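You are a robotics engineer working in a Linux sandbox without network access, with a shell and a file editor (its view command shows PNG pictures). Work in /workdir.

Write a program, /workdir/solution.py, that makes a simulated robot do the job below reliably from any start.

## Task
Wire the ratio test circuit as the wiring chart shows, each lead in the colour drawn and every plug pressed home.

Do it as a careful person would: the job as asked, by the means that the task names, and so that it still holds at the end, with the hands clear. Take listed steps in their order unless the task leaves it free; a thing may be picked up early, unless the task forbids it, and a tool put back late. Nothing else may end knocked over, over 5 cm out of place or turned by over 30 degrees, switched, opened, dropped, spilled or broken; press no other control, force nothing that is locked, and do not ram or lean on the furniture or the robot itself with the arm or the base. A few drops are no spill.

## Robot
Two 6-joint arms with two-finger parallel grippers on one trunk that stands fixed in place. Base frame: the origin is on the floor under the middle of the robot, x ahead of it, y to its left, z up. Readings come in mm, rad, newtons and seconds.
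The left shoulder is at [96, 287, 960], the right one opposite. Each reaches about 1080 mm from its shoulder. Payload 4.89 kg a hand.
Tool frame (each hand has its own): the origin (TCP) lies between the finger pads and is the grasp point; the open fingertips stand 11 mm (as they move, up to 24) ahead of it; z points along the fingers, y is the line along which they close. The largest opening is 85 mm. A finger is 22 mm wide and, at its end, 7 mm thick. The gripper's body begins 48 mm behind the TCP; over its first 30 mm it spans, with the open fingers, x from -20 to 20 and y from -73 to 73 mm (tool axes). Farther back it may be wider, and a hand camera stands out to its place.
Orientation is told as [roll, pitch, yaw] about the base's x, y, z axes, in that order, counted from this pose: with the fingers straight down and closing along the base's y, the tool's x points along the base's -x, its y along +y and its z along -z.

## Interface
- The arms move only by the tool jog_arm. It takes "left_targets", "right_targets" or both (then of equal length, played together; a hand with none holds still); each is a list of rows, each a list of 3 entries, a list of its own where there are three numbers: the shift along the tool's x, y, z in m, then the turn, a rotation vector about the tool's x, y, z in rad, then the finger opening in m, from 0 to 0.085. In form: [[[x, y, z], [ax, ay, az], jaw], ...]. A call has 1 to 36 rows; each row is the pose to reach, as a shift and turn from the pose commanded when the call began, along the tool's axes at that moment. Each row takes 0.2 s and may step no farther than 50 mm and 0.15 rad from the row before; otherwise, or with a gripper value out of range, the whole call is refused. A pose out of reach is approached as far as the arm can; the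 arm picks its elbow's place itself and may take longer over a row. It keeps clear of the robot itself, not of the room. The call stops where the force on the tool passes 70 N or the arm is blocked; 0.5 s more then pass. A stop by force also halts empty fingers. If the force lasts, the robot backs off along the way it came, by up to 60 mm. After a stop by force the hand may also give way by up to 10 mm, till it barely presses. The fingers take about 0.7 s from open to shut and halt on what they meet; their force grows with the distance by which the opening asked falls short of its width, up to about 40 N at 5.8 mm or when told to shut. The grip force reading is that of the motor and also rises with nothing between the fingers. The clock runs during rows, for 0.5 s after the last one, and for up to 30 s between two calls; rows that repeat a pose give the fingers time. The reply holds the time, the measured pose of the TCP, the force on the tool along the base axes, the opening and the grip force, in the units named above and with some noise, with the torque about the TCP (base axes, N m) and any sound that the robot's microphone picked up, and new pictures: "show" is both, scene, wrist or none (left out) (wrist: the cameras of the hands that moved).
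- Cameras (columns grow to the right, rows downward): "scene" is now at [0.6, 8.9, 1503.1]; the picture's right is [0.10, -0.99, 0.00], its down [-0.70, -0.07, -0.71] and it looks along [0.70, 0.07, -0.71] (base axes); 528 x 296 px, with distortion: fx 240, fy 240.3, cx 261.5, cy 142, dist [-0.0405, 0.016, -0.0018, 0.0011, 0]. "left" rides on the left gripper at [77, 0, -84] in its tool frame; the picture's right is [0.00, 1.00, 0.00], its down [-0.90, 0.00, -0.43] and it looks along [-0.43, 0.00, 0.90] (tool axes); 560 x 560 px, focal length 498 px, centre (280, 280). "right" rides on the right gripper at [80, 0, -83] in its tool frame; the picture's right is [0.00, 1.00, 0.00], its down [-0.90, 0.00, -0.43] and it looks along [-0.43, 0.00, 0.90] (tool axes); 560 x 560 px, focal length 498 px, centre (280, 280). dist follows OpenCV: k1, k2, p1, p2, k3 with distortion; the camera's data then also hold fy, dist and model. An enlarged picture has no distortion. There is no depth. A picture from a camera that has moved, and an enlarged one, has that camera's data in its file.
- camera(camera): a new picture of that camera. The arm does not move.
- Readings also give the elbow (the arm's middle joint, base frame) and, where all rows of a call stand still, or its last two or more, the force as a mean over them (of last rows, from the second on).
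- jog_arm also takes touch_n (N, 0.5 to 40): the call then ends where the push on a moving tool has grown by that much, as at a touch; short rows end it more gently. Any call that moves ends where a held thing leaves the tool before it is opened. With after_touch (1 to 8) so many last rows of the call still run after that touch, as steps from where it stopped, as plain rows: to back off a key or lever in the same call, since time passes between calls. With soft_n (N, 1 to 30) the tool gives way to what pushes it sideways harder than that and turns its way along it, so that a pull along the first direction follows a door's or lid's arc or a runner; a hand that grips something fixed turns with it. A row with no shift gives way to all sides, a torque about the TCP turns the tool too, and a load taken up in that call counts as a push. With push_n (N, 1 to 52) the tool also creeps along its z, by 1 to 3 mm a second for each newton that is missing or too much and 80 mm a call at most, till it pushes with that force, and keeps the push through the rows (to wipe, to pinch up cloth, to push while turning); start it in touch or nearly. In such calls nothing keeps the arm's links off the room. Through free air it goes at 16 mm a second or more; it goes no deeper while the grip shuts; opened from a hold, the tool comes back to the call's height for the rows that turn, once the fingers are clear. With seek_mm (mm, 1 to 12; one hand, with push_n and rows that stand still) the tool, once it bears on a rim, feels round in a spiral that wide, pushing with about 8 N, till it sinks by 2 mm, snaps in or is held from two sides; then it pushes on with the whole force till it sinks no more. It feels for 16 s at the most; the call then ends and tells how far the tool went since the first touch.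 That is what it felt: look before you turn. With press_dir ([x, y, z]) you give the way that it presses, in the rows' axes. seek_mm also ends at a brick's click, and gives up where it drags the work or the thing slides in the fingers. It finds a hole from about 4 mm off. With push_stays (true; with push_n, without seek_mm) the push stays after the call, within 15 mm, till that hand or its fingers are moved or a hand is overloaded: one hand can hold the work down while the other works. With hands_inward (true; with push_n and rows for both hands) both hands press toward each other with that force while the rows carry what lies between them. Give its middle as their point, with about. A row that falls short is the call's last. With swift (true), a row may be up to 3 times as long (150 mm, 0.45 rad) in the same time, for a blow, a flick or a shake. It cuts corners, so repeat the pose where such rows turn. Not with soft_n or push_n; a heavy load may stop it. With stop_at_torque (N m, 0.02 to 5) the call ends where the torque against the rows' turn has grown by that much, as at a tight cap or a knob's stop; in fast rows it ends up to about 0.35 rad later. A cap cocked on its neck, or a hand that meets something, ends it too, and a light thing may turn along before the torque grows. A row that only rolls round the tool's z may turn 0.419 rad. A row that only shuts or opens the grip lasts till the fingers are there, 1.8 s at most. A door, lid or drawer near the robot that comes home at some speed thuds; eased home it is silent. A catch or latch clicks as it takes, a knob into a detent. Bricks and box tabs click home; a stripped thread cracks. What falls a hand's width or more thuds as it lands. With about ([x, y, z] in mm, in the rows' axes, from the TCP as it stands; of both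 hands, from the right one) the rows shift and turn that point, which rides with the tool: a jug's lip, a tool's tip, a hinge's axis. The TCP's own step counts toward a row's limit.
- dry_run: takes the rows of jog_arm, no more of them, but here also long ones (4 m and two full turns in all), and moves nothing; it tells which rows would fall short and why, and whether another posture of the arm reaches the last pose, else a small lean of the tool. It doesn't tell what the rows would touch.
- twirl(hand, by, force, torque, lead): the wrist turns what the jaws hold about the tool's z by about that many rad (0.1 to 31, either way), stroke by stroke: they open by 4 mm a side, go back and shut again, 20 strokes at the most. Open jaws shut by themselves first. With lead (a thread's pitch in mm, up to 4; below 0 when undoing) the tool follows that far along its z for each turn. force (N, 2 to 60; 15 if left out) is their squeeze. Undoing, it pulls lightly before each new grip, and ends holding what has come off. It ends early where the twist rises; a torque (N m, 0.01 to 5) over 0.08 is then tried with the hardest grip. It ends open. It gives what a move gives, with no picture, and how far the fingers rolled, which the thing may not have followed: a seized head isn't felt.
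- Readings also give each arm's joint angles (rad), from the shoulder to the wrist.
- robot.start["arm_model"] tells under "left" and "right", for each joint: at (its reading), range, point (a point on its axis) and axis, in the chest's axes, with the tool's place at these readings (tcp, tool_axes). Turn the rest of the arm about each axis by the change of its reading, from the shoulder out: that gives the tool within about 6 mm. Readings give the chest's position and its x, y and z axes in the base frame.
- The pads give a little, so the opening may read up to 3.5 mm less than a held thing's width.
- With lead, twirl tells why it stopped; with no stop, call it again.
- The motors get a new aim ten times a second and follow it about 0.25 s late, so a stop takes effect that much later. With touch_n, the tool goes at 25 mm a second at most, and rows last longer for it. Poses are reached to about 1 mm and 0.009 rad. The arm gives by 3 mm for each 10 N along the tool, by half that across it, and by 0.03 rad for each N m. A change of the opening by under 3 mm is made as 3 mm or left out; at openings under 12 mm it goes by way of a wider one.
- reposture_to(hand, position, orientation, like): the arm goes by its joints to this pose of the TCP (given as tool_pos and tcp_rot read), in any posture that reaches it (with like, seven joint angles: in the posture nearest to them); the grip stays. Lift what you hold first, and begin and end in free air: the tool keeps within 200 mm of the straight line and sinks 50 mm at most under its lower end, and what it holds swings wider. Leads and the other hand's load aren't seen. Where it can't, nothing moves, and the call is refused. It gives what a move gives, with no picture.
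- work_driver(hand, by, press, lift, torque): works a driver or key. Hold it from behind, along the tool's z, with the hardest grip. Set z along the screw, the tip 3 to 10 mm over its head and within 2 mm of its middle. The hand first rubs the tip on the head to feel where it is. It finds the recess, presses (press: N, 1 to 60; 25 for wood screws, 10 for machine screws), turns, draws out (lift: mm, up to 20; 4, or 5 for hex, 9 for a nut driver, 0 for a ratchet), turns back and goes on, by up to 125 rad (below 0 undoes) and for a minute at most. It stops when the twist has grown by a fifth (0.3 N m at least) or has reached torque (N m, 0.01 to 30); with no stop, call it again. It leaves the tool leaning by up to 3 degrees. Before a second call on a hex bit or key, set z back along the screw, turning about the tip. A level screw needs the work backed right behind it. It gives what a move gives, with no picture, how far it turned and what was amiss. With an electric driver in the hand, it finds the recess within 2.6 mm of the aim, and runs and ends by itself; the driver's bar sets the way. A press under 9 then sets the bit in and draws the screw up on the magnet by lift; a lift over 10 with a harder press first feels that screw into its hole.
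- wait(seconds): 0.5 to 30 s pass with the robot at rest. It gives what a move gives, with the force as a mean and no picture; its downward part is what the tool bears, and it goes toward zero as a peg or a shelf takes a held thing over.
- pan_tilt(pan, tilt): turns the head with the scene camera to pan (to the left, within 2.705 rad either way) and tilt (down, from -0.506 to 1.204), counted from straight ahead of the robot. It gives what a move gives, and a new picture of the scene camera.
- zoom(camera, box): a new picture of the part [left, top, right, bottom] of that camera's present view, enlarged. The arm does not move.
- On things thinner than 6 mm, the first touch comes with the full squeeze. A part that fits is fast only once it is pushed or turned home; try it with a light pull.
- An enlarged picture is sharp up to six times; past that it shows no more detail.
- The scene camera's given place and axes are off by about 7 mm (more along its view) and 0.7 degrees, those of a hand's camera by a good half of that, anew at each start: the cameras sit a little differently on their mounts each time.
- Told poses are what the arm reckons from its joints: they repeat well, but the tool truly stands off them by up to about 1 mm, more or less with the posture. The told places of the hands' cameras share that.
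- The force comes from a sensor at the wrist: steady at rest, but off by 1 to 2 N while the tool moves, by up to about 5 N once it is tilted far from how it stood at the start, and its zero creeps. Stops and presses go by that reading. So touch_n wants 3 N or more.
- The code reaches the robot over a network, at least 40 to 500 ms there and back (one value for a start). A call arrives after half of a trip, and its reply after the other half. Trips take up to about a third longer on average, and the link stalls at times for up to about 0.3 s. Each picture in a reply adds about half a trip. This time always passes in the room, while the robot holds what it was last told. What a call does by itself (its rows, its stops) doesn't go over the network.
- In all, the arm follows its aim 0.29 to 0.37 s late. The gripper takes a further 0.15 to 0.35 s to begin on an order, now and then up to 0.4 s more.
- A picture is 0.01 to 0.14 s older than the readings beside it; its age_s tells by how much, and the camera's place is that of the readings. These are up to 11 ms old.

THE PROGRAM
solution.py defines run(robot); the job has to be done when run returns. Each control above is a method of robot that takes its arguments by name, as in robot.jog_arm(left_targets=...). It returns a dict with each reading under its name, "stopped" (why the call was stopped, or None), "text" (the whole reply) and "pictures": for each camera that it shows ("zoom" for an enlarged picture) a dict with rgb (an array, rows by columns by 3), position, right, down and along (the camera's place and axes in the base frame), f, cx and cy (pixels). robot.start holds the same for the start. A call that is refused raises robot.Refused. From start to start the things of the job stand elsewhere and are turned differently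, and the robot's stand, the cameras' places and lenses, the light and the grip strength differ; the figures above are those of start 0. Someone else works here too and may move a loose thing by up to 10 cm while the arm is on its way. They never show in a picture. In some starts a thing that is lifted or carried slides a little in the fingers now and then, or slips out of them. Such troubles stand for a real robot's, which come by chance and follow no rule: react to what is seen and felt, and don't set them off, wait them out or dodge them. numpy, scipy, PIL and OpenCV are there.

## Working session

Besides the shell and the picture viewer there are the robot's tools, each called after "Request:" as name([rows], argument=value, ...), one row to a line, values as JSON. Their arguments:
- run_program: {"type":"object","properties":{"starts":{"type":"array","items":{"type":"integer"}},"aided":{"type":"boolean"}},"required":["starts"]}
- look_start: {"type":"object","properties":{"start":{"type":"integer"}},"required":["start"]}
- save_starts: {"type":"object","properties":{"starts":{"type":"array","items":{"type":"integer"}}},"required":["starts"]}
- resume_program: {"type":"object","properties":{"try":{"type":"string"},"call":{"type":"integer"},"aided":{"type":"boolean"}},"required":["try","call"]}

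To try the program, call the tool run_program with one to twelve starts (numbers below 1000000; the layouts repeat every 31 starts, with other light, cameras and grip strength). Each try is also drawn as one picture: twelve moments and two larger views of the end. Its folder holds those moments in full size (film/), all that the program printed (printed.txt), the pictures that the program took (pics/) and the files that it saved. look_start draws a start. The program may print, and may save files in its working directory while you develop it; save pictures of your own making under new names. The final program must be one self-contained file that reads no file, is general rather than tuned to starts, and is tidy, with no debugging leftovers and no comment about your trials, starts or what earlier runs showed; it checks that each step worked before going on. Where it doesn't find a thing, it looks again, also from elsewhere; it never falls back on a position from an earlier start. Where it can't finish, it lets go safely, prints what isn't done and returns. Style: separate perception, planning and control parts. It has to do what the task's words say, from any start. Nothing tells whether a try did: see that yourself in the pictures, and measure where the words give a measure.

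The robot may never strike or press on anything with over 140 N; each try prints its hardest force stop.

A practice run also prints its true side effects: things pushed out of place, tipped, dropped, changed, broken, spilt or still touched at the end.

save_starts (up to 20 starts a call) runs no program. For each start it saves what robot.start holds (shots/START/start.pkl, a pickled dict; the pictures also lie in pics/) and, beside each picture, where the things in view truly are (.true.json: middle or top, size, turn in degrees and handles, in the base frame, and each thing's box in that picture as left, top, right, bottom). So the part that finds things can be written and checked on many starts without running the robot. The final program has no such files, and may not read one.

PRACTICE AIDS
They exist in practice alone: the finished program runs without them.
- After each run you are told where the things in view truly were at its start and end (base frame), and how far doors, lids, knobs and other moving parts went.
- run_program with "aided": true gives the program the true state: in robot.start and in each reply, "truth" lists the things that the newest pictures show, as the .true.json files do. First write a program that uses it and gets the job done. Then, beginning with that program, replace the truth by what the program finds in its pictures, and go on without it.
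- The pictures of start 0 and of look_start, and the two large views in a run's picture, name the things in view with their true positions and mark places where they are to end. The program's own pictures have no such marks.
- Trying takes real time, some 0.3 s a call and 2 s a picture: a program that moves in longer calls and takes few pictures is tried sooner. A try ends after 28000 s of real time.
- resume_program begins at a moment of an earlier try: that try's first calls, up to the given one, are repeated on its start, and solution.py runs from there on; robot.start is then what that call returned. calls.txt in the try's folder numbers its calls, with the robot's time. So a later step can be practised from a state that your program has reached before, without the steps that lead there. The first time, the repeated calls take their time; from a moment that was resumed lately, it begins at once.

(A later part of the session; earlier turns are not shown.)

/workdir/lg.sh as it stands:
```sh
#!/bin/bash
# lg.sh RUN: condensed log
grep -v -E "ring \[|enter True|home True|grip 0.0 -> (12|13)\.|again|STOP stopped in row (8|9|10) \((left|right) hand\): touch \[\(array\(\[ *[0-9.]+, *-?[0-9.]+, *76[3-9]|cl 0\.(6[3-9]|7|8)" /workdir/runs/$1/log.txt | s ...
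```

```bash
cd /workdir && cat src/40_plan.py
```

```text
# ======================================================================================
# Planning: what to do next
# ======================================================================================

@dataclass
class Step:
    """One plug to be seated in a socket, or else moved by a shift and a turn of the hand."""
    lead: Lead
    plug: Plug
    hand: str
    grasp: Grasp
    cost: float
    socket: int = None
    shift: np.ndarray = None
    twist: float = 0.0


@dataclass
class Insertion:
    """A socket, the way into it and the hold on the plug that is to go in."""
    place: np.ndarray
    yaw: float
    hold: Hold = field(default_factory=lambda: Hold(np.array([-17.7, 0.0, 23.6]), PLUG_TILT))

    def pose(self, depth):
        """The hand's pose that has the pin this deep in the socket."""
        tip = self.hold.place + PIN_LENGTH * Pose(self.place, 0.0, self.hold.tilt).axes[0]
        pose = Pose(self.place, self.yaw, max(self.hold.tilt, PLUG_TILT - 3 * DEG))
        return pose.placing(tip, self.place + depth * heading(self.yaw))

    def depth(self, pose):
        return (pose.pos - self.pose(0.0).pos) @ heading(self.yaw)


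def seating_pose(place, yaw):
    """The hand's pose that holds a plug with its front face at a place in the usual way."""
    return Insertion(place, yaw).pose(PIN_LENGTH)


class Planner:
    """Chooses the next step from the latest layout. It takes the leads in the order in which the wired
    ones are least in the way of the rest; a plug that can't be taken as it lies is moved to a free place."""
    ROUND = 12                      # tries at a lead, ever bolder, before the others have their turn

    def __init__(self, layout, instruments):
        self.layout, self.instruments = layout, instruments
        self.sockets = all_sockets(instruments)
        self.failures = []          # the parts and places of grasps that did not work
        self.stuck = 0              # looks in a row after which no step was found
        self.depth = 200.0          # how far from the panels the bench is known to reach

    def gap(self, points):
        return panel_gap(self.instruments, points)

    def astray(self, points):
        """How far places lie outside the part of the bench where things are set down."""
        y = points[..., 1]
        return np.max([0 * y, self.gap(points) - self.depth, y - self.sockets[0, 1] - 90, self.sockets[-1, 1] - 90 - y], 0)

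    def grasps(self, view, lead, plug):
        boldness = self.stuck + 4 * (lead.tries % self.ROUND) // self.ROUND
        return GraspPlanner(view, plug, self.layout.plugs, self.instruments, self.failures, boldness)

    def cord_length(self, colour):
        spans = [np.linalg.norm(np.subtract(*self.sockets[list(wire.sockets)]))
                 for wire in self.layout.wires if wire.colour == colour]
        return self.layout.lengths.get(colour, max(spans) + 120.0)

    def wire_for(self, lead):
        """The wire of the chart that a lead is to be. Leads not yet begun share the open ones by nearness."""
        if lead.wire is not None:
            return lead.wire
        kin = [other for other in self.layout.leads if other.colour == lead.colour]
        fresh = [other for other in kin if other.wire is None]
        wires = [wire for wire in self.layout.wires
                 if wire.colour == lead.colour and all(wire is not other.wire for other in kin)]
        order = min(itertools.permutations(wires), key=lambda order: sum(
            (self.sockets[list(wire.sockets), 1].mean() - plug.point(-110.0)[1]) ** 2
            for wire, other in zip(order, fresh) for plug in other.plugs))
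        return order[fresh.index(lead)]

    def free_sockets(self, lead):
        return [k for k in self.wire_for(lead).sockets if k not in [plug.socket for plug in lead.seated]]

    def hands_for(self, socket):
        pose = seating_pose(self.sockets[socket], 0.0)
        return [hand for hand in HANDS if reaches(hand, pose) and reaches(hand, pose.shifted(UP * 40))]

    def next_step(self):
        layout = self.layout
        if not layout.seated and not any(lead.tries for lead in layout.leads):
            self.depth = max([self.depth] + [self.gap(plug.middle) - 15 for plug in layout.plugs])
        for lead in layout.leads:
            for plug in lead.seated:
                if plug.proud and lead.tries < 4:
                    grasp = Grasp(seating_pose(plug.place, plug.yaw), 23.0, 0.0, "body", plug.middle)
                    hand = max(self.hands_for(plug.socket), key=lambda hand: SIDE[hand] * plug.place[1])
                    return Step(lead, plug, hand, grasp, 0.0, plug.socket)
        leads = [lead for lead in layout.leads if lead.plugs and len(lead.seated) < 2]
        handicaps = {lead: regret - 12.0 * len(lead.seated) + 60.0 * (lead.tries // self.ROUND)
                     for lead, regret in zip(leads, self.regrets(leads))}
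        best, least = None, math.inf
        for lead in sorted(leads, key=handicaps.get):
            step = self.step_for(lead) if handicaps[lead] < least else None
            if step and handicaps[lead] + 0.3 * step.cost < least:
                best, least = step, handicaps[lead] + 0.3 * step.cost
        return best

    def step_for(self, lead):
        steps = self.seatings(lead)
        if min((step.grasp.cost for step in steps), default=math.inf) >= 8:
            steps += [step for plug in lead.loose for step in self.shiftings(lead, plug, self.cord_of(lead, plug))]
        if not steps and len(lead.plugs) == 1:
            guess = self.layout.lost_plug(lead, self.cord_length(lead.colour))
            steps = self.shiftings(lead, *guess) if guess else []
        return min(steps, key=lambda step: step.cost, default=None)

    def seatings(self, lead):
        steps, wired = [], [other.wire for other in self.layout.leads if len(other.seated) == 2]
        for plug in lead.loose:
            planner = self.grasps(best_view(self.layout.views, plug.middle), lead, plug)
            grasp_by = functools.cache(planner.for_seating)
            for socket in self.free_sockets(lead):
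                later, places = self.outlook(lead, plug, socket)
                later += sum(self.hindrance(wire, places[2]) for wire in wired)
                for hand in self.hands_for(socket):
                    grasp = grasp_by(hand)
                    if grasp:
                        across = max(0.0, -SIDE[hand] * (self.sockets[socket, 1] + plug.place[1]))
                        steps.append(Step(lead, plug, hand, grasp, grasp.cost + 0.005 * across + later, socket))
        return steps

    def barred(self, socket, places):
        """How far (0 to 1) a plug in that socket keeps the fingers from places on the bench."""
        aside = np.abs(places[..., 1] - self.sockets[socket, 1])
        return np.clip((80 - aside) / 25, 0, 1) * np.clip((110 - self.gap(places)) / 50, 0, 1)

    def hindrance(self, wire, places):
        """What it costs to take plugs at places once a wire is made. Its cord lies in a V,
        with a curl at the point that pins catch in."""
        a, b = self.sockets[list(wire.sockets), 1]
        half, aside, gap = abs(a - b) / 2, np.abs(places[..., 1] - (a + b) / 2), self.gap(places)
        point = TAIL_END + 0.8 * math.sqrt(max(self.cord_length(wire.colour) ** 2 / 4 - half ** 2, 0))
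        outside = np.hypot(np.maximum(gap - np.interp(aside, (0, half), (point, 70)), 0), np.maximum(aside - half, 0))
        curl = np.clip(1.5 - np.hypot(aside, gap - point + 15) / 40, 0, 1)
        return 5.0 * np.clip(1 - outside / 40, 0, 1) + 5.0 * curl + 8.0 * sum(self.barred(k, places) for k in wire.sockets)

    def outlook(self, lead, plug, socket):
        """What it costs later to seat this plug in this socket now, and the places that must be free for it: its
        own, its twin's, and the one where the twin comes to lie. The cord is springy and keeps its U shape."""
        twin, place = lead.twin(plug), self.sockets[socket]
        if lead.seated or twin is None:
            return 0.0, np.array([plug.middle] * 3)
        way = math.copysign(1.0, twin.yaw)
        ahead = way * (place[1] - plug.place[1])
        nearer = np.interp(ahead, (-100, -30, 150), (0, 70, 55)) * (1.0 if plug.place[0] < twin.place[0] else -0.7 * (ahead > 0))
        gap = max(self.gap(twin.middle) - nearer, np.interp(ahead, (-100, -50), (70, 35)))
        aside = np.interp(ahead, (-400, -130, 0, 60, 150, 250), (300, 80, 50, -60, -140, -170))
        after = np.array([place[0] - gap, place[1] + way * aside, twin.place[2]])
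        cost = 8.0 * self.barred(socket, after) + 0.1 * self.astray(after) + 0.01 * np.linalg.norm(after - twin.middle)
        return cost, np.array([plug.middle, twin.middle, after])

    def regrets(self, leads):
        """For each lead, how much more the rest of the job costs if it goes first than in the best order."""
        wired = [lead.wire for lead in self.layout.leads if len(lead.seated) == 2]
        tables = []                 # for each lead and way to begin it: the cost now, and what each other lead adds
        for lead in leads:
            rows = [np.zeros(len(leads) + 1)] * (not lead.loose)
            for plug, socket in itertools.product(lead.loose, self.free_sockets(lead)):
                cost, places = self.outlook(lead, plug, socket)
                added = [self.hindrance(wire, places) @ (1.0, 0.5, 0.8) for wire in [*map(self.wire_for, leads), *wired]]
                rows.append(np.r_[added[:len(leads)], cost + sum(added[len(leads):])
                                  + 0.3 * max(0.0, 60 - self.gap(plug.middle))])
            tables.append(np.array(rows))

        def starting_with(k, done):
            return tables[k][:, [*done, -1]].sum(1).min() + rest(done | {k})

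        @functools.cache
        def rest(done):
            return min((starting_with(k, done) for k in range(len(leads)) if k not in done), default=0.0)

        return [starting_with(k, frozenset()) - rest(frozenset()) for k in range(len(leads))]

    def cord_of(self, lead, plug):
        twin = lead.twin(plug)
        ways = best_view(self.layout.views, plug.middle).trace(plug, [twin] if twin else [], self.cord_length(lead.colour))
        return (ways[twin] if twin and ways[twin][0] < 25 else ways[None])[1]

    def shiftings(self, lead, plug, cord):
        """Ways to move a plug to where it can be taken: by itself, or by its cord."""
        view, arcs = best_view(self.layout.views, plug.middle), arc_lengths(cord)
        planner, steps = self.grasps(view, lead, plug), []
        for hand in HANDS:
            grasps = [planner.for_shifting(hand) if plug in lead.plugs else None]
            for k in range(4, len(cord) - 3, 2):
                if arcs[k] > self.cord_length(lead.colour) - 120 or len(grasps) > 8:
                    break
                found = view.cord_near(plug.colour, cord[k], math.atan2(*(cord[k + 2] - cord[k - 2])[1::-1]))
                if found and self.gap(found[0]) < self.depth + 15:
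                    grasps += filter(None, [planner.for_cord(hand, *found, arcs[k])])
            for grasp in filter(None, grasps):
                steps += filter(None, [self.shifting(lead, plug, hand, grasp, cord[arcs < grasp.arc + 50])])
        return steps

    def clearance(self, plug, cord):
        """A function that tells how far places are from everything but this plug and stretch of its cord."""
        low = np.r_[self.sockets[:, 0].min() - 360, self.sockets[:, 1].min() - 200]
        high = self.sockets[:, :2].max(0) + (0, 200)
        cell = 2.5
        grid = np.dstack([*np.meshgrid(*(np.arange(a, b, cell) for a, b in zip(low, high)), indexing="ij")])
        points = np.dstack([grid, np.full(grid.shape[:2], bench_height(self.instruments) + 4.0)])
        views = self.layout.views
        nearest = np.argmin([np.abs(points[..., 1] - view.view.pos[1]) for view in views], 0)
        full = (np.choose(nearest, [view.at(sum(view.solid.values()), points) for view in views]) > 0.5).astype(np.uint8)

        def draw(line, width, value):
            cells = np.round((line[:, :2] - low) / cell)[:, ::-1].astype(np.int32)
            cv2.polylines(full, [cells], False, value, round(width / cell))

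        draw(cord, 10, 0)
        draw(plug.point(np.array([PIN_LENGTH - 6, -TAIL_END])), 22, 0)
        for other in self.layout.plugs:
            if other is not plug:
                draw(other.point(np.array([0, -TAIL_END])), 13 if other.socket is None else 45, 1)
        distances = ndimage.distance_transform_edt(1 - full) * cell
        return lambda places: ndimage.map_coordinates(distances, np.moveaxis((places[..., :2] - low) / cell, -1, 0),
                                                      order=1, mode="nearest")

    def shifting(self, lead, plug, hand, grasp, cord):
        """The best move with this grasp. A plug follows the hand as one piece with it, or
        trails behind it when pulled by a longer stretch of cord."""
        shifts = np.array([far * heading(way * DEG) for far in (*np.arange(25, 120, 15), 130, 150, 175, 200, 230)
                           for way in range(0, 360, 15)])
        twists = np.zeros(len(shifts))
        if grasp.part != "cord":
            shifts, twists = np.tile(shifts, (5, 1)), np.repeat(np.array([0, 40, -40, 80, -80]) * DEG, len(shifts))
        ends = grasp.place + shifts
        inside = (self.gap(ends) < self.depth) & (self.gap(ends) > 50)
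        if grasp.arc < 55:
            offset = (plug.middle - grasp.place)[None, :2]
            middles, yaws = laid_out(offset, ends, twists)[:, 0], plug.yaw + twists
        else:
            inside &= shifts @ (grasp.place - plug.middle) > 0
            middles, link = np.tile(plug.middle, (len(ends), 1)), np.linalg.norm(grasp.place - plug.middle) - 15
            for share in np.linspace(0.05, 1, 20):
                away = (middles - grasp.place - share * shifts) * (1, 1, 0)
                middles -= away * np.maximum(1 - link / np.linalg.norm(away, axis=1), 0)[:, None]
            turned = np.minimum(np.linalg.norm(middles - plug.middle, axis=1) / 40, 1)
            yaws = plug.yaw + turned * wrap(np.arctan2(away[:, 1], away[:, 0]) - plug.yaw)
        clearance = self.clearance(plug, cord)
        room = clearance(laid_out(patch((-16, 16), (0, 0), 8), middles, yaws)).min(1)
        gaps, travel = self.gap(middles), np.linalg.norm(shifts, axis=1)
        costs = (0.9 * np.maximum(22 - room, 0) + 0.12 * np.maximum(40 - room, 0)
                 + 0.4 * np.maximum(12 - clearance(ends), 0)
                 + 0.5 * np.maximum(45 + 30 * np.abs(np.sin(yaws)) - gaps, 0) + 0.03 * np.maximum(100 - gaps, 0)
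                 + 0.025 * travel + 1.5 * np.abs(twists) + 4.0 * (np.abs(wrap(yaws)) > 125 * DEG)
                 + 20.0 * (np.linalg.norm(middles - plug.middle, axis=1) < 24))
        costs += 0.1 * self.astray(middles)
        inside &= self.astray(middles) <= max(0.0, self.astray(plug.middle) - 50)
        twin = lead.twin(plug)
        if twin is not None:
            spare = self.cord_length(lead.colour) - grasp.arc - np.linalg.norm(ends - twin.tail, axis=1)
            costs += 0.05 * np.maximum(60 - spare, 0)
            if twin.socket is not None:
                inside &= spare > 35
        hands = {h for socket in self.free_sockets(lead) for h in self.hands_for(socket)}
        for k in sorted(np.nonzero(inside)[0], key=lambda k: costs[k])[:150]:
            pose = moved_pose(grasp, shifts[k], twists[k])
            again = seating_pose(middles[k] + 16 * heading(yaws[k]), yaws[k])
            if (reaches(hand, pose) and abs(reachable_yaw(hand, pose) - reachable_yaw(hand, grasp.pose)) < math.pi
                    and any(reaches(h, again) for h in hands)
                    and clear_of(pose.to_base(hand_points(grasp.opening)), self.instruments, self.layout.seated)):
                doubt = 0.0 if grasp.part != "cord" else 2.0 + 0.02 * grasp.arc
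                across = max(0.0, -SIDE[hand] * grasp.place[1])
                return Step(lead, plug, hand, grasp, 8.0 + grasp.cost + doubt + 0.01 * across + costs[k],
                            None, shifts[k], twists[k])
        return None


def moved_pose(grasp, shift, twist):
    """The hand's pose after a shift of the place that it holds and a turn about the upright there."""
    pose = grasp.pose
    return Pose(grasp.place + shift + turn(2, twist) @ (pose.pos - grasp.place), pose.yaw + twist, pose.tilt, pose.roll)
```

```bash
cd /workdir && ls runs/012_start8 && sed -n 120,140p runs/012_start8/calls.txt | cut -c1-260; ./lg.sh 012_start8 | sed -n 1,40p | cut -c1-220; cat exp/rec.py
```

```text
cal.pkl
calls.txt
film
film.png
log.txt
pics
printed.txt
rec.pkl
solution.py
states.pkl
120 299.0 s jog_arm
121 304.6 s jog_arm
122 307.6 s jog_arm
123 307.9 s camera
124 308.4 s camera
125 314.9 s jog_arm
126 315.2 s camera
127 319.8 s jog_arm
128 322.1 s jog_arm
129 324.2 s jog_arm
130 325.7 s jog_arm
131 329.2 s jog_arm
132 337.9 s jog_arm
133 338.1 s zoom
134 340.7 s jog_arm
135 342.8 s jog_arm
136 345.5 s jog_arm
137 347.0 s jog_arm
138 348.5 s jog_arm
139 349.9 s jog_arm
140 351.6 s jog_arm
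[27 p18] STEP 0 red@[802. 367.] left sock 0 cost 0.5 [body c0.0 x-18 o24 t10 y-60 z27] 0.4s try 0 n 0 16 {'yel': 80}
[42 p20] >> red IN 1
[46 p22] STEP 1 red@[797. 450.] left sock 4 cost 0.0 [body c0.0 x-18 o24 t10 y-66 z27] 0.2s try 0 n 1 16 {}
[61 p24] >> red IN 5
[65 p26] STEP 2 yellow@[786. -21.] right sock 14 cost 0.6 [body c0.0 x-18 o24 t10 y100 z27] 0.4s try 0 n 2 16 {}
[81 p28] >> yellow IN 15
[85 p30] STEP 3 yellow@[ 797. -127.] right sock 12 cost 0.0 [body c0.0 x-18 o24 t10 y74 z27] 0.1s try 0 n 3 16 {}
[100 p32] >> yellow IN 13
[104 p34] STEP 4 blue@[703. 370.] left sock 1 cost 11.4 [body c1.9 x-21 o20 t10 y-67 z27] 0.2s try 0 n 4 16 {}
[120 p36] >> blue IN 2
[124 p38] STEP 5 blue@[754. 385.] left sock 5 cost 11.4 [body c4.2 x-18 o24 t10 y-86 z30] 0.1s try 0 n 5 16 {}
[130 p39] STOP row 1 (left hand): the force on the tool passed its limit at 70 N (the readings are from after the stop) [(([752.6, 392.1, 775.4]), ([-0.9, 0. , 5.3]), 12.
[133 p40] hold [-27.2 0.1 29.2] tilt 7.4 cl 0.61 exp [-17.7 -0. 26.8]
[140 p40] >> blue IN 6
[144 p42] STEP 6 blue@[775. 112.] left sock 6 cost 0.5 [body c0.0 x-18 o24 t10 y-106 z27] 0.2s try 0 n 6 16 {}
[159 p44] >> blue IN 7
[163 p46] STEP 7 blue@[798. 151.] left sock 2 cost 2.0 [body c2.0 x-18 o20 t10 y-80 z27] 0.1s try 0 n 7 16 {}
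[179 p48] >> blue IN 3
[183 p50] STEP 8 yellow@[708. 142.] left sock 11 cost 0.3 [body c0.0 x-18 o24 t10 y105 z27] 0.1s try 0 n 8 16 {}
[198 p52] >> yellow IN 12
[202 p54] STEP 9 yellow@[667. 131.] left sock 7 cost 0.0 [body c0.0 x-18 o24 t10 y114 z27] 0.1s try 0 n 9 16 {}
[217 p56] >> yellow IN 8
[221 p58] STEP 10 red@[748. -69.] right sock 13 cost 0.3 [body c0.0 x-18 o24 t10 y94 z27] 0.1s try 0 n 10 16 {}
[237 p60] >> red IN 14
[241 p62] STEP 11 red@[723. 5.] left sock 9 cost 0.0 [body c0.0 x-18 o24 t10 y60 z27] 0.0s try 0 n 11 16 {}
[256 p64] >> red IN 10
[260 p66] STEP 12 green@[626. 7.] right sock 15 cost 0.5 [body c0.0 x-18 o24 t10 y77 z27] 0.1s try 0 n 12 16 {}
[275 p68] >> green IN 16
[279 p70] STEP 13 green@[669. -6.] left sock 8 cost 0.5 [body c0.0 x-18 o24 t10 y72 z27] 0.0s try 0 n 13 16 {}
[294 p72] >> green IN 9
[298 p74] STEP 14 black@[734. 228.] left sock 3 cost 1.6 [body c0.0 x-18 o24 t10 y-72 z27] 0.1s try 0 n 14 16 {}
[313 p76] >> black IN 4
[317 p78] STEP 15 black@[615. 259.] left sock 10 cost 0.0 [body c0.0 x-18 o24 t10 y-103 z27] 0.0s try 0 n 15 16 {}
[333 p80] >> black IN 11
[338 p82] END

import pickle as _pk, time as _time, traceback as _tb
class _Rec:
    """dev only: logs calls and replies (without pixels)"""
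    def __init__(s, robot):
        s.r=robot; s.start=robot.start; s.Refused=robot.Refused; s.log=[('start',{},s._strip(robot.start))]; s.t=0; s.n=0
    def _strip(s,r):
        d={k:v for k,v in r.items() if k!='pictures'}
        d['pictures']={k:{a:b for a,b in v.items() if a!='rgb'} for k,v in (r.get('pictures') or {}).items()}
        return d
    def __getattr__(s,name):
        f=getattr(s.r,name)
        def g(**kw):
            s.n+=1
            try: r=f(**kw)
            except s.Refused as e:
                s.log.append((name,kw,{'refused':str(e)})); print('REFUSED',name,e); raise
            s.log.append((name,kw,s._strip(r))); s.t=r.get('t',s.t)
            if s.n%20==0: s.save()
            return r
        return g
    def save(s): _pk.dump(s.log,open('rec.pkl','wb'))
```

```bash
cd /workdir && cat src/20_leads.py
```

```text
# ======================================================================================
# Perception: plugs and cords on the bench
# ======================================================================================

@dataclass(eq=False)
class Plug:
    colour: str
    place: np.ndarray
    yaw: float
    score: float = 1.0
    socket: int = None              # where it is seated
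    picture: np.ndarray = None      # how it looked just after it was pressed home
    proud: float = 0.0              # how far it has come out since

    def point(self, along, across=0.0):
        """A place given along the pin from the front face, and to the left of that."""
        return (self.place + np.multiply.outer(along, heading(self.yaw))
                + np.multiply.outer(across, heading(self.yaw + math.pi / 2)))

    def local(self, points):
        return (points - self.place) @ turn(2, self.yaw)

    @property
    def middle(self):
        return self.point(-BODY_LENGTH / 2)

    @property
    def tail(self):
        return self.point(-TAIL_END)


def patch(xs, ys, step=2.0):
    """Points that fill a rectangle evenly."""
    xs, ys = (np.linspace(*span, max(2, round(abs(span[1] - span[0]) / step) + 1)) for span in (xs, ys))
    return np.array(list(itertools.product(xs, ys)))


def both_sides(points):
    return np.vstack([points, points * (1, -1)])


def laid_out(shape, places, yaws):
    """A flat shape (points x 2) put at each of the places with each of their yaws."""
    c, s = np.cos(yaws)[:, None], np.sin(yaws)[:, None]
    x, y = shape.T
    return places[:, None] + np.stack([c * x - s * y, s * x + c * y, 0 * c * x], -1)


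# Seen from above, from the body's middle: where a plug's colour is (+) and is not (-), and how much that counts.
PLUG_PATTERN = (
    (patch((-14, -6), (-4.5, 4.5), 3), 0.34), (patch((-4, 4), (-4.5, 4.5), 3), 0.33),
    (patch((6, 14), (-4.5, 4.5), 3), 0.33),
    (patch((-23, -18), (-1.8, 1.8)), 0.2), (patch((-33, -26), (-0.7, 0.7)), 0.15),
    (both_sides(patch((-14, 14), (8.7, 10.2), 3)), -0.45), (patch((18, 23), (-5, 5)), -0.35),
    (both_sides(patch((-25, -19), (6, 8))), -0.2),
)
PLUG_FULL_SCORE = sum(weight for _, weight in PLUG_PATTERN if weight > 0)
# Two cords side by side may be as wide as a plug, but lack its closed rim.
PLUG_RIM = (patch((-13, 13), (4.3, 5.0)), patch((-13, 13), (-5.0, -4.3)),
            patch((13.2, 14.2), (-4, 4), 1), patch((-15.5, -14.5), (-4, 4), 1))


class BenchView:
    """What one picture from above shows of the bench in front of the instruments."""

    def __init__(self, view, instruments, last_row):
        self.view = view
        self.height = bench_height(instruments)
        self.scale = view.f / (view.pos[2] - self.height)
        rows, columns = np.indices((last_row, view.rgb.shape[1]))
        spots = view.on_plane(np.dstack([columns, rows]), UP * self.height)
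        self.known = (panel_gap(instruments, spots) > 1.0).astype(np.float32)
        rgb = view.rgb[:last_row]
        shares = colour_shares(balanced(rgb, rgb[self.known > 0]), int(40 * self.scale) | 1)
        self.all_shares = shares
        self.shares = {colour: share * self.known for colour, share in shares.items()}
        self.taken = np.minimum(sum(self.shares.values()), 1.0)
        # Contact shadows pass for a little black, so only deep black counts as a thing in the way.
        self.solid = {**self.shares, "black": np.clip((self.shares["black"] - 0.6) / 0.3, 0, 1)}

    def at(self, image, points):
        """A map's values at places (any shape x 3)."""
        pixels = self.view.project(points).reshape(-1, 2)
        padded = np.pad(pixels, ((0, -len(pixels) % 1024), (0, 0))).reshape(-1, 1024, 2)
        return sample(image, padded).ravel()[:len(pixels)].reshape(np.shape(points)[:-1])

    def shows(self, points):
        pixels = self.view.project(points)
        return bool(np.all(self.view.shows(pixels, 2) & (pixels[..., 1] < len(self.known) - 2)))

    def lowered(self, points, height):
        """Where raised points seem to be, if they are taken to lie at that height above the bench."""
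        return self.view.on_plane(self.view.project(points), UP * (self.height + height))

    def blank(self, image, corners, value):
        cv2.fillConvexPoly(image, cv2.convexHull(np.round(self.view.project(corners)).astype(np.int32)), value)

    def plugs(self, colour, seated, least=0.55):
        """The loose plugs of a colour, the clearest first."""
        own = self.shares[colour].copy()
        for plug in seated:
            self.blank(own, body_corners(plug, 2.0), 0.0)
        # Glare leaves only a faint tint on a plug's top, within a rim of full colour.
        closed = cv2.morphologyEx(own, cv2.MORPH_CLOSE, np.ones((round(10 * self.scale) | 1,) * 2, np.uint8))
        own = np.minimum(closed, 3.0 * own + 0.4 * (colour == "black"))
        crossed = np.maximum(own, 0.65 * np.minimum(sum(self.shares[c] for c in HUES), 1.0))
        filled = np.maximum(crossed, 0.5 * self.taken)
        thick = cv2.blur(own, (round(9 * self.scale),) * 2) > 0.58
        stride = max(1, round(3 * self.scale))
        seeds = self.view.on_plane(np.argwhere(thick[::stride, ::stride])[:, ::-1] * stride,
                                   UP * (self.height + 1.3 * BODY_HALF))

        def scores(places, yaws):
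            return sum(weight * self.at(filled if weight > 0 else own, laid_out(shape, places, yaws)).mean(1)
                       for shape, weight in PLUG_PATTERN) / PLUG_FULL_SCORE

        if not len(seeds):
            return []
        turns = np.arange(0, 360, 15) * DEG
        places, yaws = np.repeat(seeds, len(turns), 0), np.tile(turns, len(seeds))
        rough = scores(places, yaws)
        steps = np.array(list(itertools.product((-1, 0, 1), repeat=3)))
        found = []
        while rough.max() > least - 0.12:
            tries = []
            for back in (0.0, math.pi):
                place, yaw = places[rough.argmax()], yaws[rough.argmax()] + back
                for size in (2.0, 2.0, 1.0, 1.0, 0.5, 0.5):
                    near = place + size * steps * (1, 1, 0), yaw + 3 * DEG * size * steps[:, 2]
                    values = scores(*near)
                    place, yaw = (v[values.argmax()] for v in near)
                rim = min(self.at(crossed, laid_out(shape, place[None], yaw[None])).mean() for shape in PLUG_RIM)
                tries.append(Plug(colour, place + heading(yaw) * BODY_LENGTH / 2, wrap(yaw),
                                  values.max() - 0.6 * max(0.0, 0.85 - rim)))
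            plug = max(tries, key=lambda p: p.score)
            plug.place[2] = self.height + BODY_HALF
            rough[rough.argmax()] = 0
            if plug.score > least and not any(overlap(plug, other) for other in found):
                found.append(plug)
                rough[np.all(np.abs(plug.local(places) + (BODY_LENGTH / 2, 0, 0))[:, :2] < (22, 8), 1)] = 0
        whole = [p for p in found if self.shows(p.point(np.array([-TAIL_END - 5, 4.0])))]
        return sorted(whole, key=lambda p: -p.score)

    def seated_share(self, plug):
        """How much of a seated plug's place shows its colour."""
        top = plug.point(*patch((-28, -10), (-3, 3)).T) + UP * 4.0
        return float(self.at(np.maximum(self.all_shares[plug.colour], 0.4 * self.taken), top).mean())

    def rear_picture(self, plug, out=0.0):
        """The rear half of a seated plug, supposing that it has come out by so much."""
        along, across = np.meshgrid(np.arange(-TAIL_END - 4, -18.0, 0.5), np.arange(-8, 8.1, 1.0))
        rgb = np.sqrt(sample(self.view.rgb, self.view.project(plug.point(along - out, across))) + 8.0)
        return rgb / rgb.mean()

    def come_out(self, plug):
        """How far a seated plug has moved out of its socket since its picture was taken."""
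        outs = np.r_[0.0, np.arange(2.0, 14.0, 0.5)]
        errors = [np.abs(self.rear_picture(plug, out) - plug.picture).mean() for out in outs]
        return float(outs[np.argmin(errors)]) if min(errors) < 0.75 * errors[0] else 0.0

    def cord_near(self, colour, place, yaw):
        """The place and direction of a cord of that colour close to the given ones, or None."""
        sides, turns = (v.ravel() for v in np.meshgrid(np.linspace(-7, 7, 29), np.linspace(-0.35, 0.35, 11)))
        places = place + np.outer(sides, heading(yaw + math.pi / 2))
        fits = self.at(self.shares[colour], laid_out(patch((-9, 9), (-1.8, 1.8), 1.2), places, yaw + turns)).mean(1)
        best = np.argmax(fits - 0.01 * np.abs(sides))
        return (places[best], yaw + turns[best]) if fits[best] > 0.55 else None

    def trace(self, plug, others, length=None):
        """Follows a plug's cord, of that length if known. Gives, for each other plug, the cost
        of the best way there and its points; under None, the best way that need not end at a plug."""
        step, turns = 5.0, np.array([0, 0.09, -0.09, 0.2, -0.2, 0.36, -0.36])
        own = cv2.GaussianBlur(self.shares[plug.colour], (0, 0), self.scale) / 0.8
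        for other in (plug, *others):
            self.blank(own, body_corners(other, 0.5), 0.0)
        support = np.maximum(np.minimum(own, 1), 0.55 * cv2.GaussianBlur(self.taken, (0, 0), self.scale))
        support = np.where(self.known > 0, support, 0.45).astype(np.float32) - 0.45
        tails = [self.lowered(p.tail, 3.0) for p in (plug, *others)]
        places = tails[0] + np.outer(np.repeat([-2, 0, 2], 3), heading(plug.yaw + math.pi / 2))
        yaws, costs = plug.yaw + math.pi + np.tile([-0.15, 0, 0.15], 3), np.zeros(9)
        history, ends = [], {}
        for count in range(1, round((length + 50 if length else 800) / step) + 1):
            parents = np.repeat(np.arange(len(costs)), len(turns))
            bends = np.tile(turns, len(costs))
            yaws = yaws[parents] + bends
            ahead = laid_out(np.array([[step / 2, 0], [step, 0]]), places[parents], yaws)
            costs = costs[parents] + (0.55 - self.at(support, ahead).mean(1)) ** 2 * 2 + 3.0 * bends ** 2
            order = np.argsort(costs)
            cells = np.round(np.column_stack([ahead[order, 1, :2] / 1.5, yaws[order] / 0.14])).astype(np.int64)
            order = order[np.sort(np.unique(cells @ (1 << 40, 1 << 20, 1), return_index=True)[1])[:500]]
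            places, yaws, costs = ahead[order, 1], yaws[order], costs[order]
            history.append((places, parents[order]))
            for other, tail in zip(others, tails[1:]):
                total = costs + (np.linalg.norm(places - tail, axis=1) / 4) ** 2 + (wrap(yaws - other.yaw) / 0.4) ** 2
                if length:
                    total += min(((count * step - length) / 22) ** 2, 25)
                if count * step > 150 and total.min() < ends.get(other, (math.inf,))[0]:
                    ends[other] = (total.min(), count, total.argmin())
            if costs[0] - 0.6 * count < ends.get(None, (math.inf,))[0]:
                ends[None] = (costs[0] - 0.6 * count, count, 0)

        def way(count, index):
            points = []
            for places, parents in history[count - 1::-1]:
                points.append(places[index])
                index = parents[index]
            return np.array([tails[0]] + points[::-1])

        return {other: (cost, way(count, index)) for other, (cost, count, index) in ends.items()}


def bench_height(instruments):
    return float(np.mean([i.centre[2] for i in instruments])) - SOCKET_HEIGHT


def panel_gap(instruments, points):
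    """How far places lie in front of the nearest instrument's panel."""
    nearest = np.abs(points[..., 1, None] - all_sockets(instruments)[:, 1]).argmin(-1)
    owner = np.repeat(np.arange(len(instruments)), [i.count for i in instruments])[nearest]
    return -np.choose(owner, [i.to_local(points)[..., 0] for i in instruments])


def body_corners(plug, margin=0.0):
    half = (-BODY_HALF - margin, BODY_HALF + margin)
    return plug.place + box_corners((-BODY_LENGTH - margin, margin), half, half) @ turn(2, plug.yaw).T


def overlap(plug, other):
    """Whether two plugs as seen would share much of their bodies."""
    inside = np.abs(other.local(plug.point(np.linspace(-30, -2, 8)))[:, :2] + (BODY_LENGTH / 2 + 3, 0))
    return np.all(inside < (BODY_LENGTH / 2 + 3, 1.4 * BODY_HALF), 1).sum() >= 3


def best_view(views, place):
    return min(views, key=lambda v: np.linalg.norm((v.view.pos - place)[:2]))


@dataclass(eq=False)
class Lead:
    colour: str
    plugs: list = field(default_factory=list)       # those of its two plugs whose places are known
    wire: Wire = None                               # settled once a plug is seated
    tries: int = 0                                  # steps spent on it since a plug of it was seated

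    @property
    def seated(self):
        return [plug for plug in self.plugs if plug.socket is not None]

    @property
    def loose(self):
        return [plug for plug in self.plugs if plug.socket is None]

    def twin(self, plug):
        return next((other for other in self.plugs if other is not plug), None)


class Layout:
    """Where the plugs are and which two belong to one lead, kept up from look to look."""
    NO_WAY = 45.0                   # the cost of a pair whose cord can't be followed

    def __init__(self, wires):
        self.wires = wires
        self.leads = [Lead(wire.colour) for wire in wires]
        self.lengths = {}
        self.certainty = {colour: 0.0 for colour in COLOURS}
        self.views = []

    @property
    def plugs(self):
        return [plug for lead in self.leads for plug in lead.plugs]

    @property
    def seated(self):
        return [plug for lead in self.leads for plug in lead.seated]

    @property
    def all_found(self):
        return len(self.plugs) == 2 * len(self.wires)

    @property
    def wired(self):
        return sum(not plug.proud for plug in self.seated) == 2 * len(self.wires)

    def update(self, views, doubtful=False):
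        """Takes in new pictures, the first two from the usual viewpoints; doubtful lets poorer matches pass for plugs."""
        self.views = views
        for lead in self.leads:
            for plug in lead.seated:
                if max(view.seated_share(plug) for view in views) < 0.25:
                    lead.plugs.remove(plug)
                else:
                    view = best_view(views[:2], plug.place)
                    plug.picture = view.rear_picture(plug) if plug.picture is None else plug.picture
                    plug.proud = view.come_out(plug)
            if not lead.seated:
                lead.wire = None
        for colour in {lead.colour for lead in self.leads}:
            leads = [lead for lead in self.leads if lead.colour == colour]
            missing = sum(2 - len(lead.seated) for lead in leads)
            if missing:
                self._pair(leads, self._loose_plugs(colour, 0.56 if doubtful else 0.68)[:missing])

    def found_again(self, plug, view):
        """A loose plug in a closer picture, or None. One that lies on top of cords seems to have moved a little."""
        for seen in view.plugs(plug.colour, self.seated):
            gaps = {other: np.linalg.norm(seen.middle - other.middle) for other in self.plugs if other.colour == plug.colour}
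            if min(gaps, key=gaps.get) is plug and gaps[plug] < (25 if abs(wrap(seen.yaw - plug.yaw)) < 25 * DEG else 9):
                return seen
        return None

    def lost_plug(self, lead, length):
        """A guess at a lead's unseen plug, straight on from where its cord is last seen, and the cord from there."""
        known = lead.plugs[0]
        ways = [view.trace(known, [], length)[None] for view in self.views if view.shows(known.tail)]
        seen = min(ways, key=lambda way: way[0], default=(0, []))[1]
        if len(seen) < 10:
            return None
        onward = unit(seen[-1] - seen[-4])
        cord = np.vstack([seen, seen[-1] + np.outer(np.arange(5, length, 5), onward)])
        cord = cord[arc_lengths(cord) <= length][::-1]
        return Plug(lead.colour, cord[0] + TAIL_END * onward, math.atan2(onward[1], onward[0]), 0.0), cord

    def _loose_plugs(self, colour, least):
        ranked = [(plug.score - 0.2 * (view is not best_view(self.views, plug.middle)), plug)
                  for view in self.views for plug in view.plugs(colour, self.seated, least)]
        found = []
        for _, plug in sorted(ranked, key=lambda entry: -entry[0]):
            if not any(overlap(plug, other) for other in found):
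                found.append(plug)
        return found

    def _cord_costs(self, colour, ends):
        """For each two plugs, how badly the pictures support a cord between them."""
        costs, measured = {}, []
        for k, plug in enumerate(ends[:-1]):
            for view in self.views:
                if not view.shows(plug.tail):
                    continue
                ways = view.trace(plug, [end for end in ends if end is not plug], self.lengths.get(colour))
                for other in ends[k + 1:]:
                    cost, points = ways[other]
                    costs[plug, other] = costs[other, plug] = min(cost, costs.get((plug, other), self.NO_WAY))
                    if cost < 15:
                        measured.append((cost, arc_lengths(points)[-1]))
        if measured and colour not in self.lengths:
            self.lengths[colour] = min(measured)[1]
        return costs

    def _pair(self, leads, found):
        """Shares the loose plugs out among the leads of a colour: by their cords, and by where
        each lead's plugs lay before."""
        colour = leads[0].colour
        ends = found + [plug for lead in leads for plug in lead.seated]
        if colour not in self.lengths:
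            self._cord_costs(colour, ends)
        costs = self._cord_costs(colour, ends) if len(leads) > 1 else {}
        memory = np.clip(self.certainty[colour] / 2, 3.0, 25.0)

        def moved(plug, lead):
            gaps = [np.linalg.norm(plug.middle - old.middle) for old in lead.loose]
            return min(min(gaps, default=math.inf) / 30.0, 1.0) if lead.plugs else 0.0

        options = {}
        slots = [lead for lead in leads for _ in range(2 - len(lead.seated))]
        for owners in itertools.permutations(slots, len(found)):
            plugs = [lead.seated + [p for p, owner in zip(found, owners) if owner is lead] for lead in leads]
            cost = (sum(costs.get(tuple(pair), self.NO_WAY) for pair in plugs)
                    + memory * sum(moved(p, owner) for p, owner in zip(found, owners)))
            key = frozenset(frozenset(pair) for pair in plugs)
            options[key] = min(options.get(key, (math.inf,)), (cost, plugs), key=lambda option: option[0])
        best, *others = sorted(options.values(), key=lambda option: option[0])
        self.certainty[colour] = others[0][0] - best[0] if others else 2 * self.NO_WAY
        for lead, plugs in zip(leads, best[1]):
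            lead.plugs = plugs
```

```bash
cd /workdir && python3 - <<'E'
import pickle, numpy as np
np.set_printoptions(precision=2,suppress=True)
L=pickle.load(open('runs/012_start8/rec.pkl','rb'))
for k in range(126,134):
    n,kw,r=L[k]
    print(k,n,{a:(np.array(b[-1][0])*1000,b[-1][2],len(b)) if 'targets' in a else b for a,b in kw.items()})
    print('   ',r.get('stopped'),r.get('left_tool_pos'),r.get('left_contact_force'),r.get('left_opening'),r.get('left_ft_torque'))
print(L[130][2]['text'][:900])
E
grep -n "hardest" runs/012_start8/printed.txt; cat dev/v.py | head -30
```

```text
126 camera {'camera': 'left'}
    None None None None None
127 jog_arm {'left_targets': (array([ 36.19,   5.13, 117.02]), 0.024, 16)}
    None [753.0, 392.7, 820.2] [-0.5, 0.3, -0.4] 23.9 [-0.05, -0.07, 0.02]
128 jog_arm {'left_targets': (array([ 5.49, -0.09, 31.68]), 0.024, 4), 'touch_n': 6}
    None [752.9, 392.6, 787.5] [-0.8, -0.2, -0.3] 23.9 [0.02, -0.12, 0.05]
129 jog_arm {'left_targets': (array([ 3.04, -0.04, 17.68]), 0.024, 6), 'touch_n': 5}
    None [753.1, 392.0, 770.2] [-0.5, -0.4, -0.1] 23.9 [-0.01, -0.12, 0.03]
130 jog_arm {'left_targets': (array([0., 0., 0.]), 0.0, 2)}
    stopped in row 1 (left hand): the force on the tool passed its limit at 70 N (the readings are from after the stop); the commanded pose is now the measured one [752.6, 392.1, 775.4] [-0.9, 0.0, 5.3] 12.7 [0.04, 0.0, 0.0]
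131 jog_arm {'left_targets': (array([ -9.79,  -0.5 , -56.04]), 0.0, 7), 'touch_n': 8.0}
    None [752.3, 391.6, 827.6] [0.1, 1.0, -0.4] 12.7 [-0.12, 0.02, 0.0]
132 jog_arm {'left_targets': (array([-119.06,   43.91,   45.08]), 0.0, 19), 'touch_n': 8.0}
    None [806.1, 270.2, 803.2] [-0.1, 0.7, -0.4] 13.2 [-0.08, -0.04, -0.05]
133 zoom {'camera': 'left', 'box': [145, 275, 415, 545]}
    None None None None None
t: 325.7
left_tool_pos: [752.6, 392.1, 775.4]
left_tcp_rot: [-0.009, -0.173, -1.496]
left_contact_force: [-0.9, 0.0, 5.3]
left_mean force: [-1.99, -0.28, 3.76]
left_ft_torque: [0.04, 0.0, 0.0]
left_opening: 12.7
left_finger_force: 17.8
left_joint angles: [-0.215, 0.735, 0.0, 1.559, 2.258, 1.401, -1.714]
left_elbow: [340.0, 474.0, 1276.0]
right_tool_pos: [450.1, -449.2, 1100.6]
right_tcp_rot: [0.002, 0.002, 0.002]
right_contact_force: [0.2, 0.2, -1.1]
right_mean force: [0.71, -0.16, -0.61]
right_ft_torque: [-0.01, 0.04, 0.0]
right_opening: 84.8
right_finger_force: 0.1
right_joint angles: [-0.424, -0.293, 0.0, 1.925, 1.63, 1.571, -0.426]
right_elbow: [-48.9, -363.1, 1367.0]
left joints allow a turn about the tool's z of: [1.222, -4.712]
chest position: [-0.1, -0.2, 960.0]
chest axes: [[1.0, 0.0, 0.0003], [0.0, 1.0, 0.0001], [-0.0003, -0.0001, 1.0]]
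head pan, tilt: [0.262, 0.834]
stops so f
"""v.py RUN [-c cols] [-z zoom] items: pN = picture N (1-based count), sN = survey of step N with overlay"""
from load import *
def states(run): return pickle.load(open(f'/workdir/runs/{run}/states.pkl','rb'))
def survey_image(run,k,z=1.0):
    S=states(run)[k]; mount,seen,rec=run_data(run); F=taken(run); ims=[]
    for h,f in zip(HANDS,F[S['pic']-S.get('nv',2):S['pic']]):
        v=View(pic(f),mount[h]); im=cv2.resize(v.rgb,None,fx=z,fy=z,interpolation=cv2.INTER_CUBIC)
        for n,(c,ps,w) in enumerate(S['leads']):
            for pl,yaw,sc,so in ps:
                p=Plug(c,pl,yaw,sc,so)
                if so is None:
                    q=np.round(v.project(p.point(22.0))*z).astype(int)
                    cv2.putText(im,str(n),(q[0]-4,q[1]+4),0,0.42,(200,0,200),1,cv2.LINE_AA)
                    cv2.circle(im,tuple(np.round(v.project(p.middle)*z).astype(int)),2,(255,255,255),-1)
        st=S['step']
        if st:
            P=Pose(*st['pose']); o=st['opening']/2
            for s in (1,-1):
                c=P.to_base([[x,s*y,24] for x,y in ((-11,o),(11,o),(11,o+7),(-11,o+7))])
                cv2.polylines(im,[np.round(v.project(c)*z*16).astype(np.int32)],True,(255,0,255),1,cv2.LINE_AA,4)
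            if st['shift'] is not None:
                a,b=np.round(v.project(np.array([st['place'],st['place']+st['shift']]))*z).astype(int)
                cv2.arrowedLine(im,tuple(a),tuple(b),(255,0,255),1,cv2.LINE_AA,0,0.1)
        im=im[int(40*z):int(370*z)][::-1,::-1] if False else im[int(40*z):int(370*z)]
        ims.append(im.copy())
    cv2.putText(ims[1],f's{k}',(3,14),0,0.5,(255,0,255),1)
    return ims[::-1]
if __name__=='__main__':
    a=sys.argv[1:]; cols=2; z=1.0; ims=[]; run=None
    while a:
```

```bash
cd /workdir/dev && python3 v.py 012_start8 -c 2 -z 1.0 p39 p40 && python3 -c "
import cv2; print(cv2.imread('/workdir/tmp/v.png').shape)"
```

```text
(560, 1120, 3)
```

View /workdir/tmp/v.png

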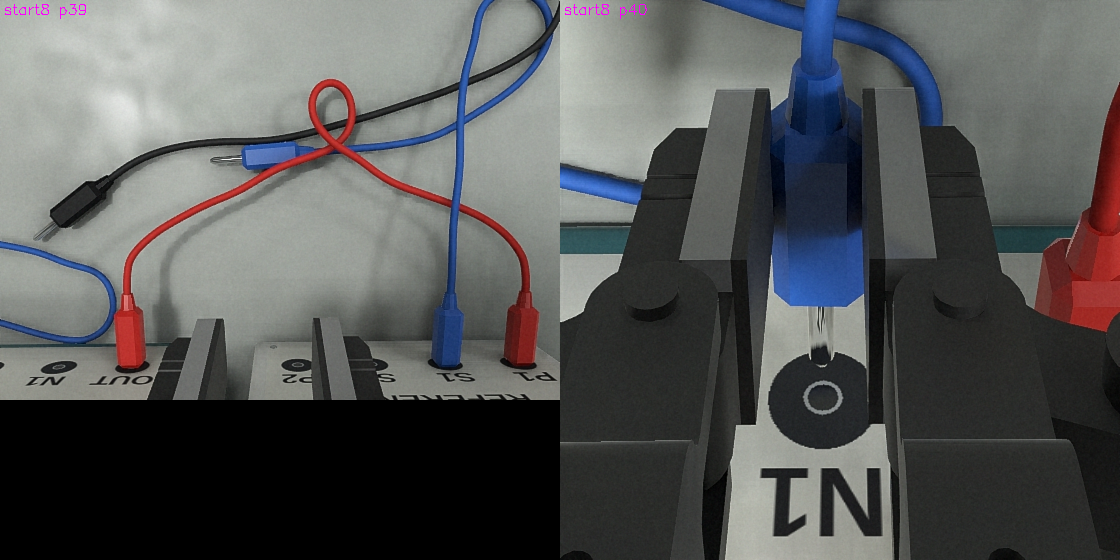

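```bash
cd /workdir && python3 - <<'E'
import pickle, numpy as np, glob
L=pickle.load(open('runs/012_start8/rec.pkl','rb'))
print(L[130][2]['text'][880:])
print(L[-1][2]['text'][880:])
import re
for f in sorted(glob.glob('runs/0[01][0-9]_*/rec.pkl')):
    if f<'runs/009': continue
    L=pickle.load(open(f,'rb'))
    big=[(k,n) for k,(n,kw,r) in enumerate(L) if r.get('stopped') and '70 N' in str(r.get('stopped'))]
    # forces after grips
    g=[]
    for k,(n,kw,r) in enumerate(L):
        for h in('left','right'):
            t=kw.get(h+'_targets')
            if t and len(t)==2 and t[-1][2]==0 and np.abs(t[-1][0]).max()<1e-6 and 'touch_n' not in kw:
                g.append(round(r[h+'_contact_force'][2],0))
    print(f,big,sorted(g)[-5:])
E
cat runs/012_start8/printed.txt | tail -5
```

```text
2, 0.834]
stops so far: 1, the hardest at 70 N
stopped in row 1 (left hand): the force on the tool passed its limit at 70 N (the readings are from after the stop); the commanded pose is now the measured one
far: 1, the hardest at 70 N
runs/009_start0/rec.pkl [] [1.0, 1.0, 1.0, 2.0, 5.0]
runs/009_start3/rec.pkl [] [1.0, 1.0, 1.0, 1.0, 2.0]
runs/010_start1/rec.pkl [] [1.0, 1.0, 1.0, 1.0, 1.0]
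runs/010_start2/rec.pkl [] [1.0, 1.0, 1.0, 1.0, 1.0]
runs/010_start4/rec.pkl [] [-0.0, 1.0, 1.0, 1.0, 1.0]
runs/010_start5/rec.pkl [] [0.0, 0.0, 1.0, 2.0, 3.0]
runs/010_start6/rec.pkl [] [1.0, 1.0, 1.0, 1.0, 1.0]
runs/010_start7/rec.pkl [] [0.0, 0.0, 1.0, 2.0, 2.0]
runs/011_start1/rec.pkl [] [-0.0, 0.0, 1.0, 1.0, 2.0]
runs/012_start10/rec.pkl [] [1.0, 1.0, 1.0, 2.0, 3.0]
runs/012_start11/rec.pkl [] [0.0, 0.0, 1.0, 1.0, 3.0]
runs/012_start32/rec.pkl [] [1.0, 1.0, 1.0, 1.0, 4.0]
runs/012_start33/rec.pkl [] [1.0, 1.0, 1.0, 2.0, 2.0]
runs/012_start8/rec.pkl [(130, 'jog_arm')] [-0.0, 1.0, 1.0, 2.0, 5.0]
runs/012_start9/rec.pkl [] [1.0, 1.0, 1.0, 1.0, 3.0]
16 steps 0 remarks; []
```

```bash
cd /workdir && ./lg.sh 012_start11 | sed -n 19,66p | cut -c1-190
```

```text
[200 p54] >> red IN 14
[207 p58] STEP 9 red@[709. -86.] right sock 9 cost 0.0 [body c0.0 x-18 o24 t10 y69 z27] 0.0s try 0 n 9 15 {}
[222 p60] >> red IN 10
[229 p64] STEP 10 yellow@[716. 151.] right sock 11 cost 7.5 [body c0.0 x-18 o24 t10 y138 z27] 0.1s try 0 n 10 16 {}
[243 p66] >> yellow IN 12
[247 p68] STEP 11 yellow@[838. 175.] left shift [-126. -34.] tw 0 cost 20.3 [cord c2.5 x-157 arc120 o12 t4 y56 z25 sl60] 0.9s try 0 n 11 16 {}
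[249 p69] >> yellow plug: there is no room for the fingers
[252 p71] STEP 12 yellow@[839. 174.] left shift [-100. -58.] tw 0 cost 23.3 [cord c1.4 x-184 arc150 o16 t4 y51 z25 sl59] 0.9s try 1 n 11 16 {}
[254 p72] >> yellow plug: there is no room for the fingers
[257 p74] STEP 13 yellow@[839. 174.] left shift [-100. -58.] tw 0 cost 24.8 [cord c3.4 x-175 arc140 o12 t12 y50 z26 sl59] 0.9s try 2 n 11 16 {}
[259 p75] >> yellow plug: there is no room for the fingers
[262 p77] STEP 14 yellow@[838. 174.] left shift [-87. -50.] tw 0 cost 24.5 [cord c1.4 x-192 arc160 o16 t4 y54 z25 sl59] 1.0s try 3 n 11 16 {}
[264 p78] >> yellow plug: there is no room for the fingers
[267 p80] STEP 15 yellow@[839. 174.] left shift [-100. -58.] tw 0 cost 31.3 [cord c9.4 x-184 arc150 o16 t4 y51 z25 sl59] 0.8s try 4 n 11 16 {}
[269 p81] >> yellow plug: there is no room for the fingers
[272 p83] STEP 16 yellow@[838. 174.] left shift [-100. -58.] tw 0 cost 31.8 [cord c11.4 x-175 arc140 o12 t12 y51 z26 sl59] 1.0s try 5 n 11 16 {}
[274 p84] >> yellow plug: there is no room for the fingers
[277 p86] STEP 17 yellow@[838. 174.] left shift [-100. -58.] tw 0 cost 24.4 [cord c3.4 x-166 arc130 o12 t12 y53 z26 sl59] 0.9s try 6 n 11 16 {}
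[279 p87] >> yellow plug: there is no room for the fingers
[282 p89] STEP 18 yellow@[839. 174.] left shift [-87. -50.] tw 0 cost 33.0 [cord c9.4 x-192 arc160 o16 t4 y51 z25 sl59] 1.0s try 7 n 11 16 {}
[284 p90] >> yellow plug: there is no room for the fingers
[287 p92] STEP 19 yellow@[838. 173.] right shift [-81. -81.] tw 0 cost 34.3 [cord c1.5 x-201 arc170 o16 t4 y59 z25 sl58] 1.0s try 8 n 11 16 {}
[289 p93] >> yellow plug: there is no room for the fingers
[292 p95] STEP 20 green@[619. -34.] right sock 15 cost 0.5 [body c0.0 x-18 o24 t10 y70 z27] 1.3s try 0 n 11 16 {}
[307 p97] >> green IN 16
[311 p99] STEP 21 green@[661. -67.] right sock 8 cost 0.0 [body c0.0 x-18 o24 t10 y47 z27] 0.8s try 0 n 12 16 {}
[327 p101] >> green IN 9
[331 p103] STEP 22 yellow@[839. 173.] left shift [-100. -58.] tw 0 cost 33.2 [cord c12.6 x-184 arc150 o12 t22 y46 z26] 0.8s try 9 n 13 16 {}
[333 p104] >> yellow plug: there is no room for the fingers
[336 p106] STEP 23 yellow@[838. 174.] left shift [-100. -58.] tw 0 cost 38.7 [cord c19.2 x-184 arc150 o12 t22 y45 z26] 1.4s try 10 n 13 16 {}
[338 p107] >> yellow plug: there is no room for the fingers
[341 p109] STEP 24 yellow@[838. 173.] left shift [-87. -50.] tw 0 cost 39.4 [cord c16.6 x-192 arc160 o12 t22 y52 z26] 1.7s try 11 n 13 16 {}
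[343 p110] >> yellow plug: there is no room for the fingers
[346 p112] STEP 25 black@[625. 53.] right sock 10 cost 0.6 [body c0.0 x-18 o24 t10 y-100 z27] 0.0s try 0 n 13 16 {}
[361 p114] >> black IN 11
[365 p116] STEP 26 black@[729. 49.] left sock 3 cost 0.0 [body c0.0 x-18 o24 t10 y-3 z27] 0.0s try 0 n 14 16 {}
[380 p118] >> black IN 4
[384 p120] STEP 27 yellow@[838. 174.] right shift [-43. -74.] tw 0 cost 48.2 [cord c1.5 x-244 arc220 o16 t4 y-51 z25 sl59] 0.7s try 12 n 15 16 {}
[391 p121] grip 0.0 -> 2.0
[393 p121] STOP row 4 (right hand): touch [(([ 740.5, -115.6, 830.5]), ([ 4.5, 4.1, -1.9]), 2.0)]
[395 p121] STOP row 6 (right hand): touch [(([ 738.8, -116.7, 776.1]), ([3.7, 4.2, 0.8]), 2.0)]
[396 p121] STOP row 3 (right hand): touch [(([ 738.6, -116.7, 774.1]), ([4.6, 4.5, 1.8]), 2.0)]
[398 p121] STOP row 4 (right hand): touch [(([ 739.1, -116.5, 835.3]), ([ 4.5, 4.1, -2.1]), 8.8)]
[399 p121] STOP row 2 (right hand): touch [(([ 741.3, -113.7, 826.1]), ([ 7. , 5.5, -3.1]), 45.6)]
[403 p123] STEP 28 yellow@[804. 94.] left sock 7 cost 30.5 [body c7.8 x-24 o24 t10 y57 z30 sl15] 0.5s try 13 n 15 16 {}
[419 p125] >> yellow IN 8
[424 p127] END
```

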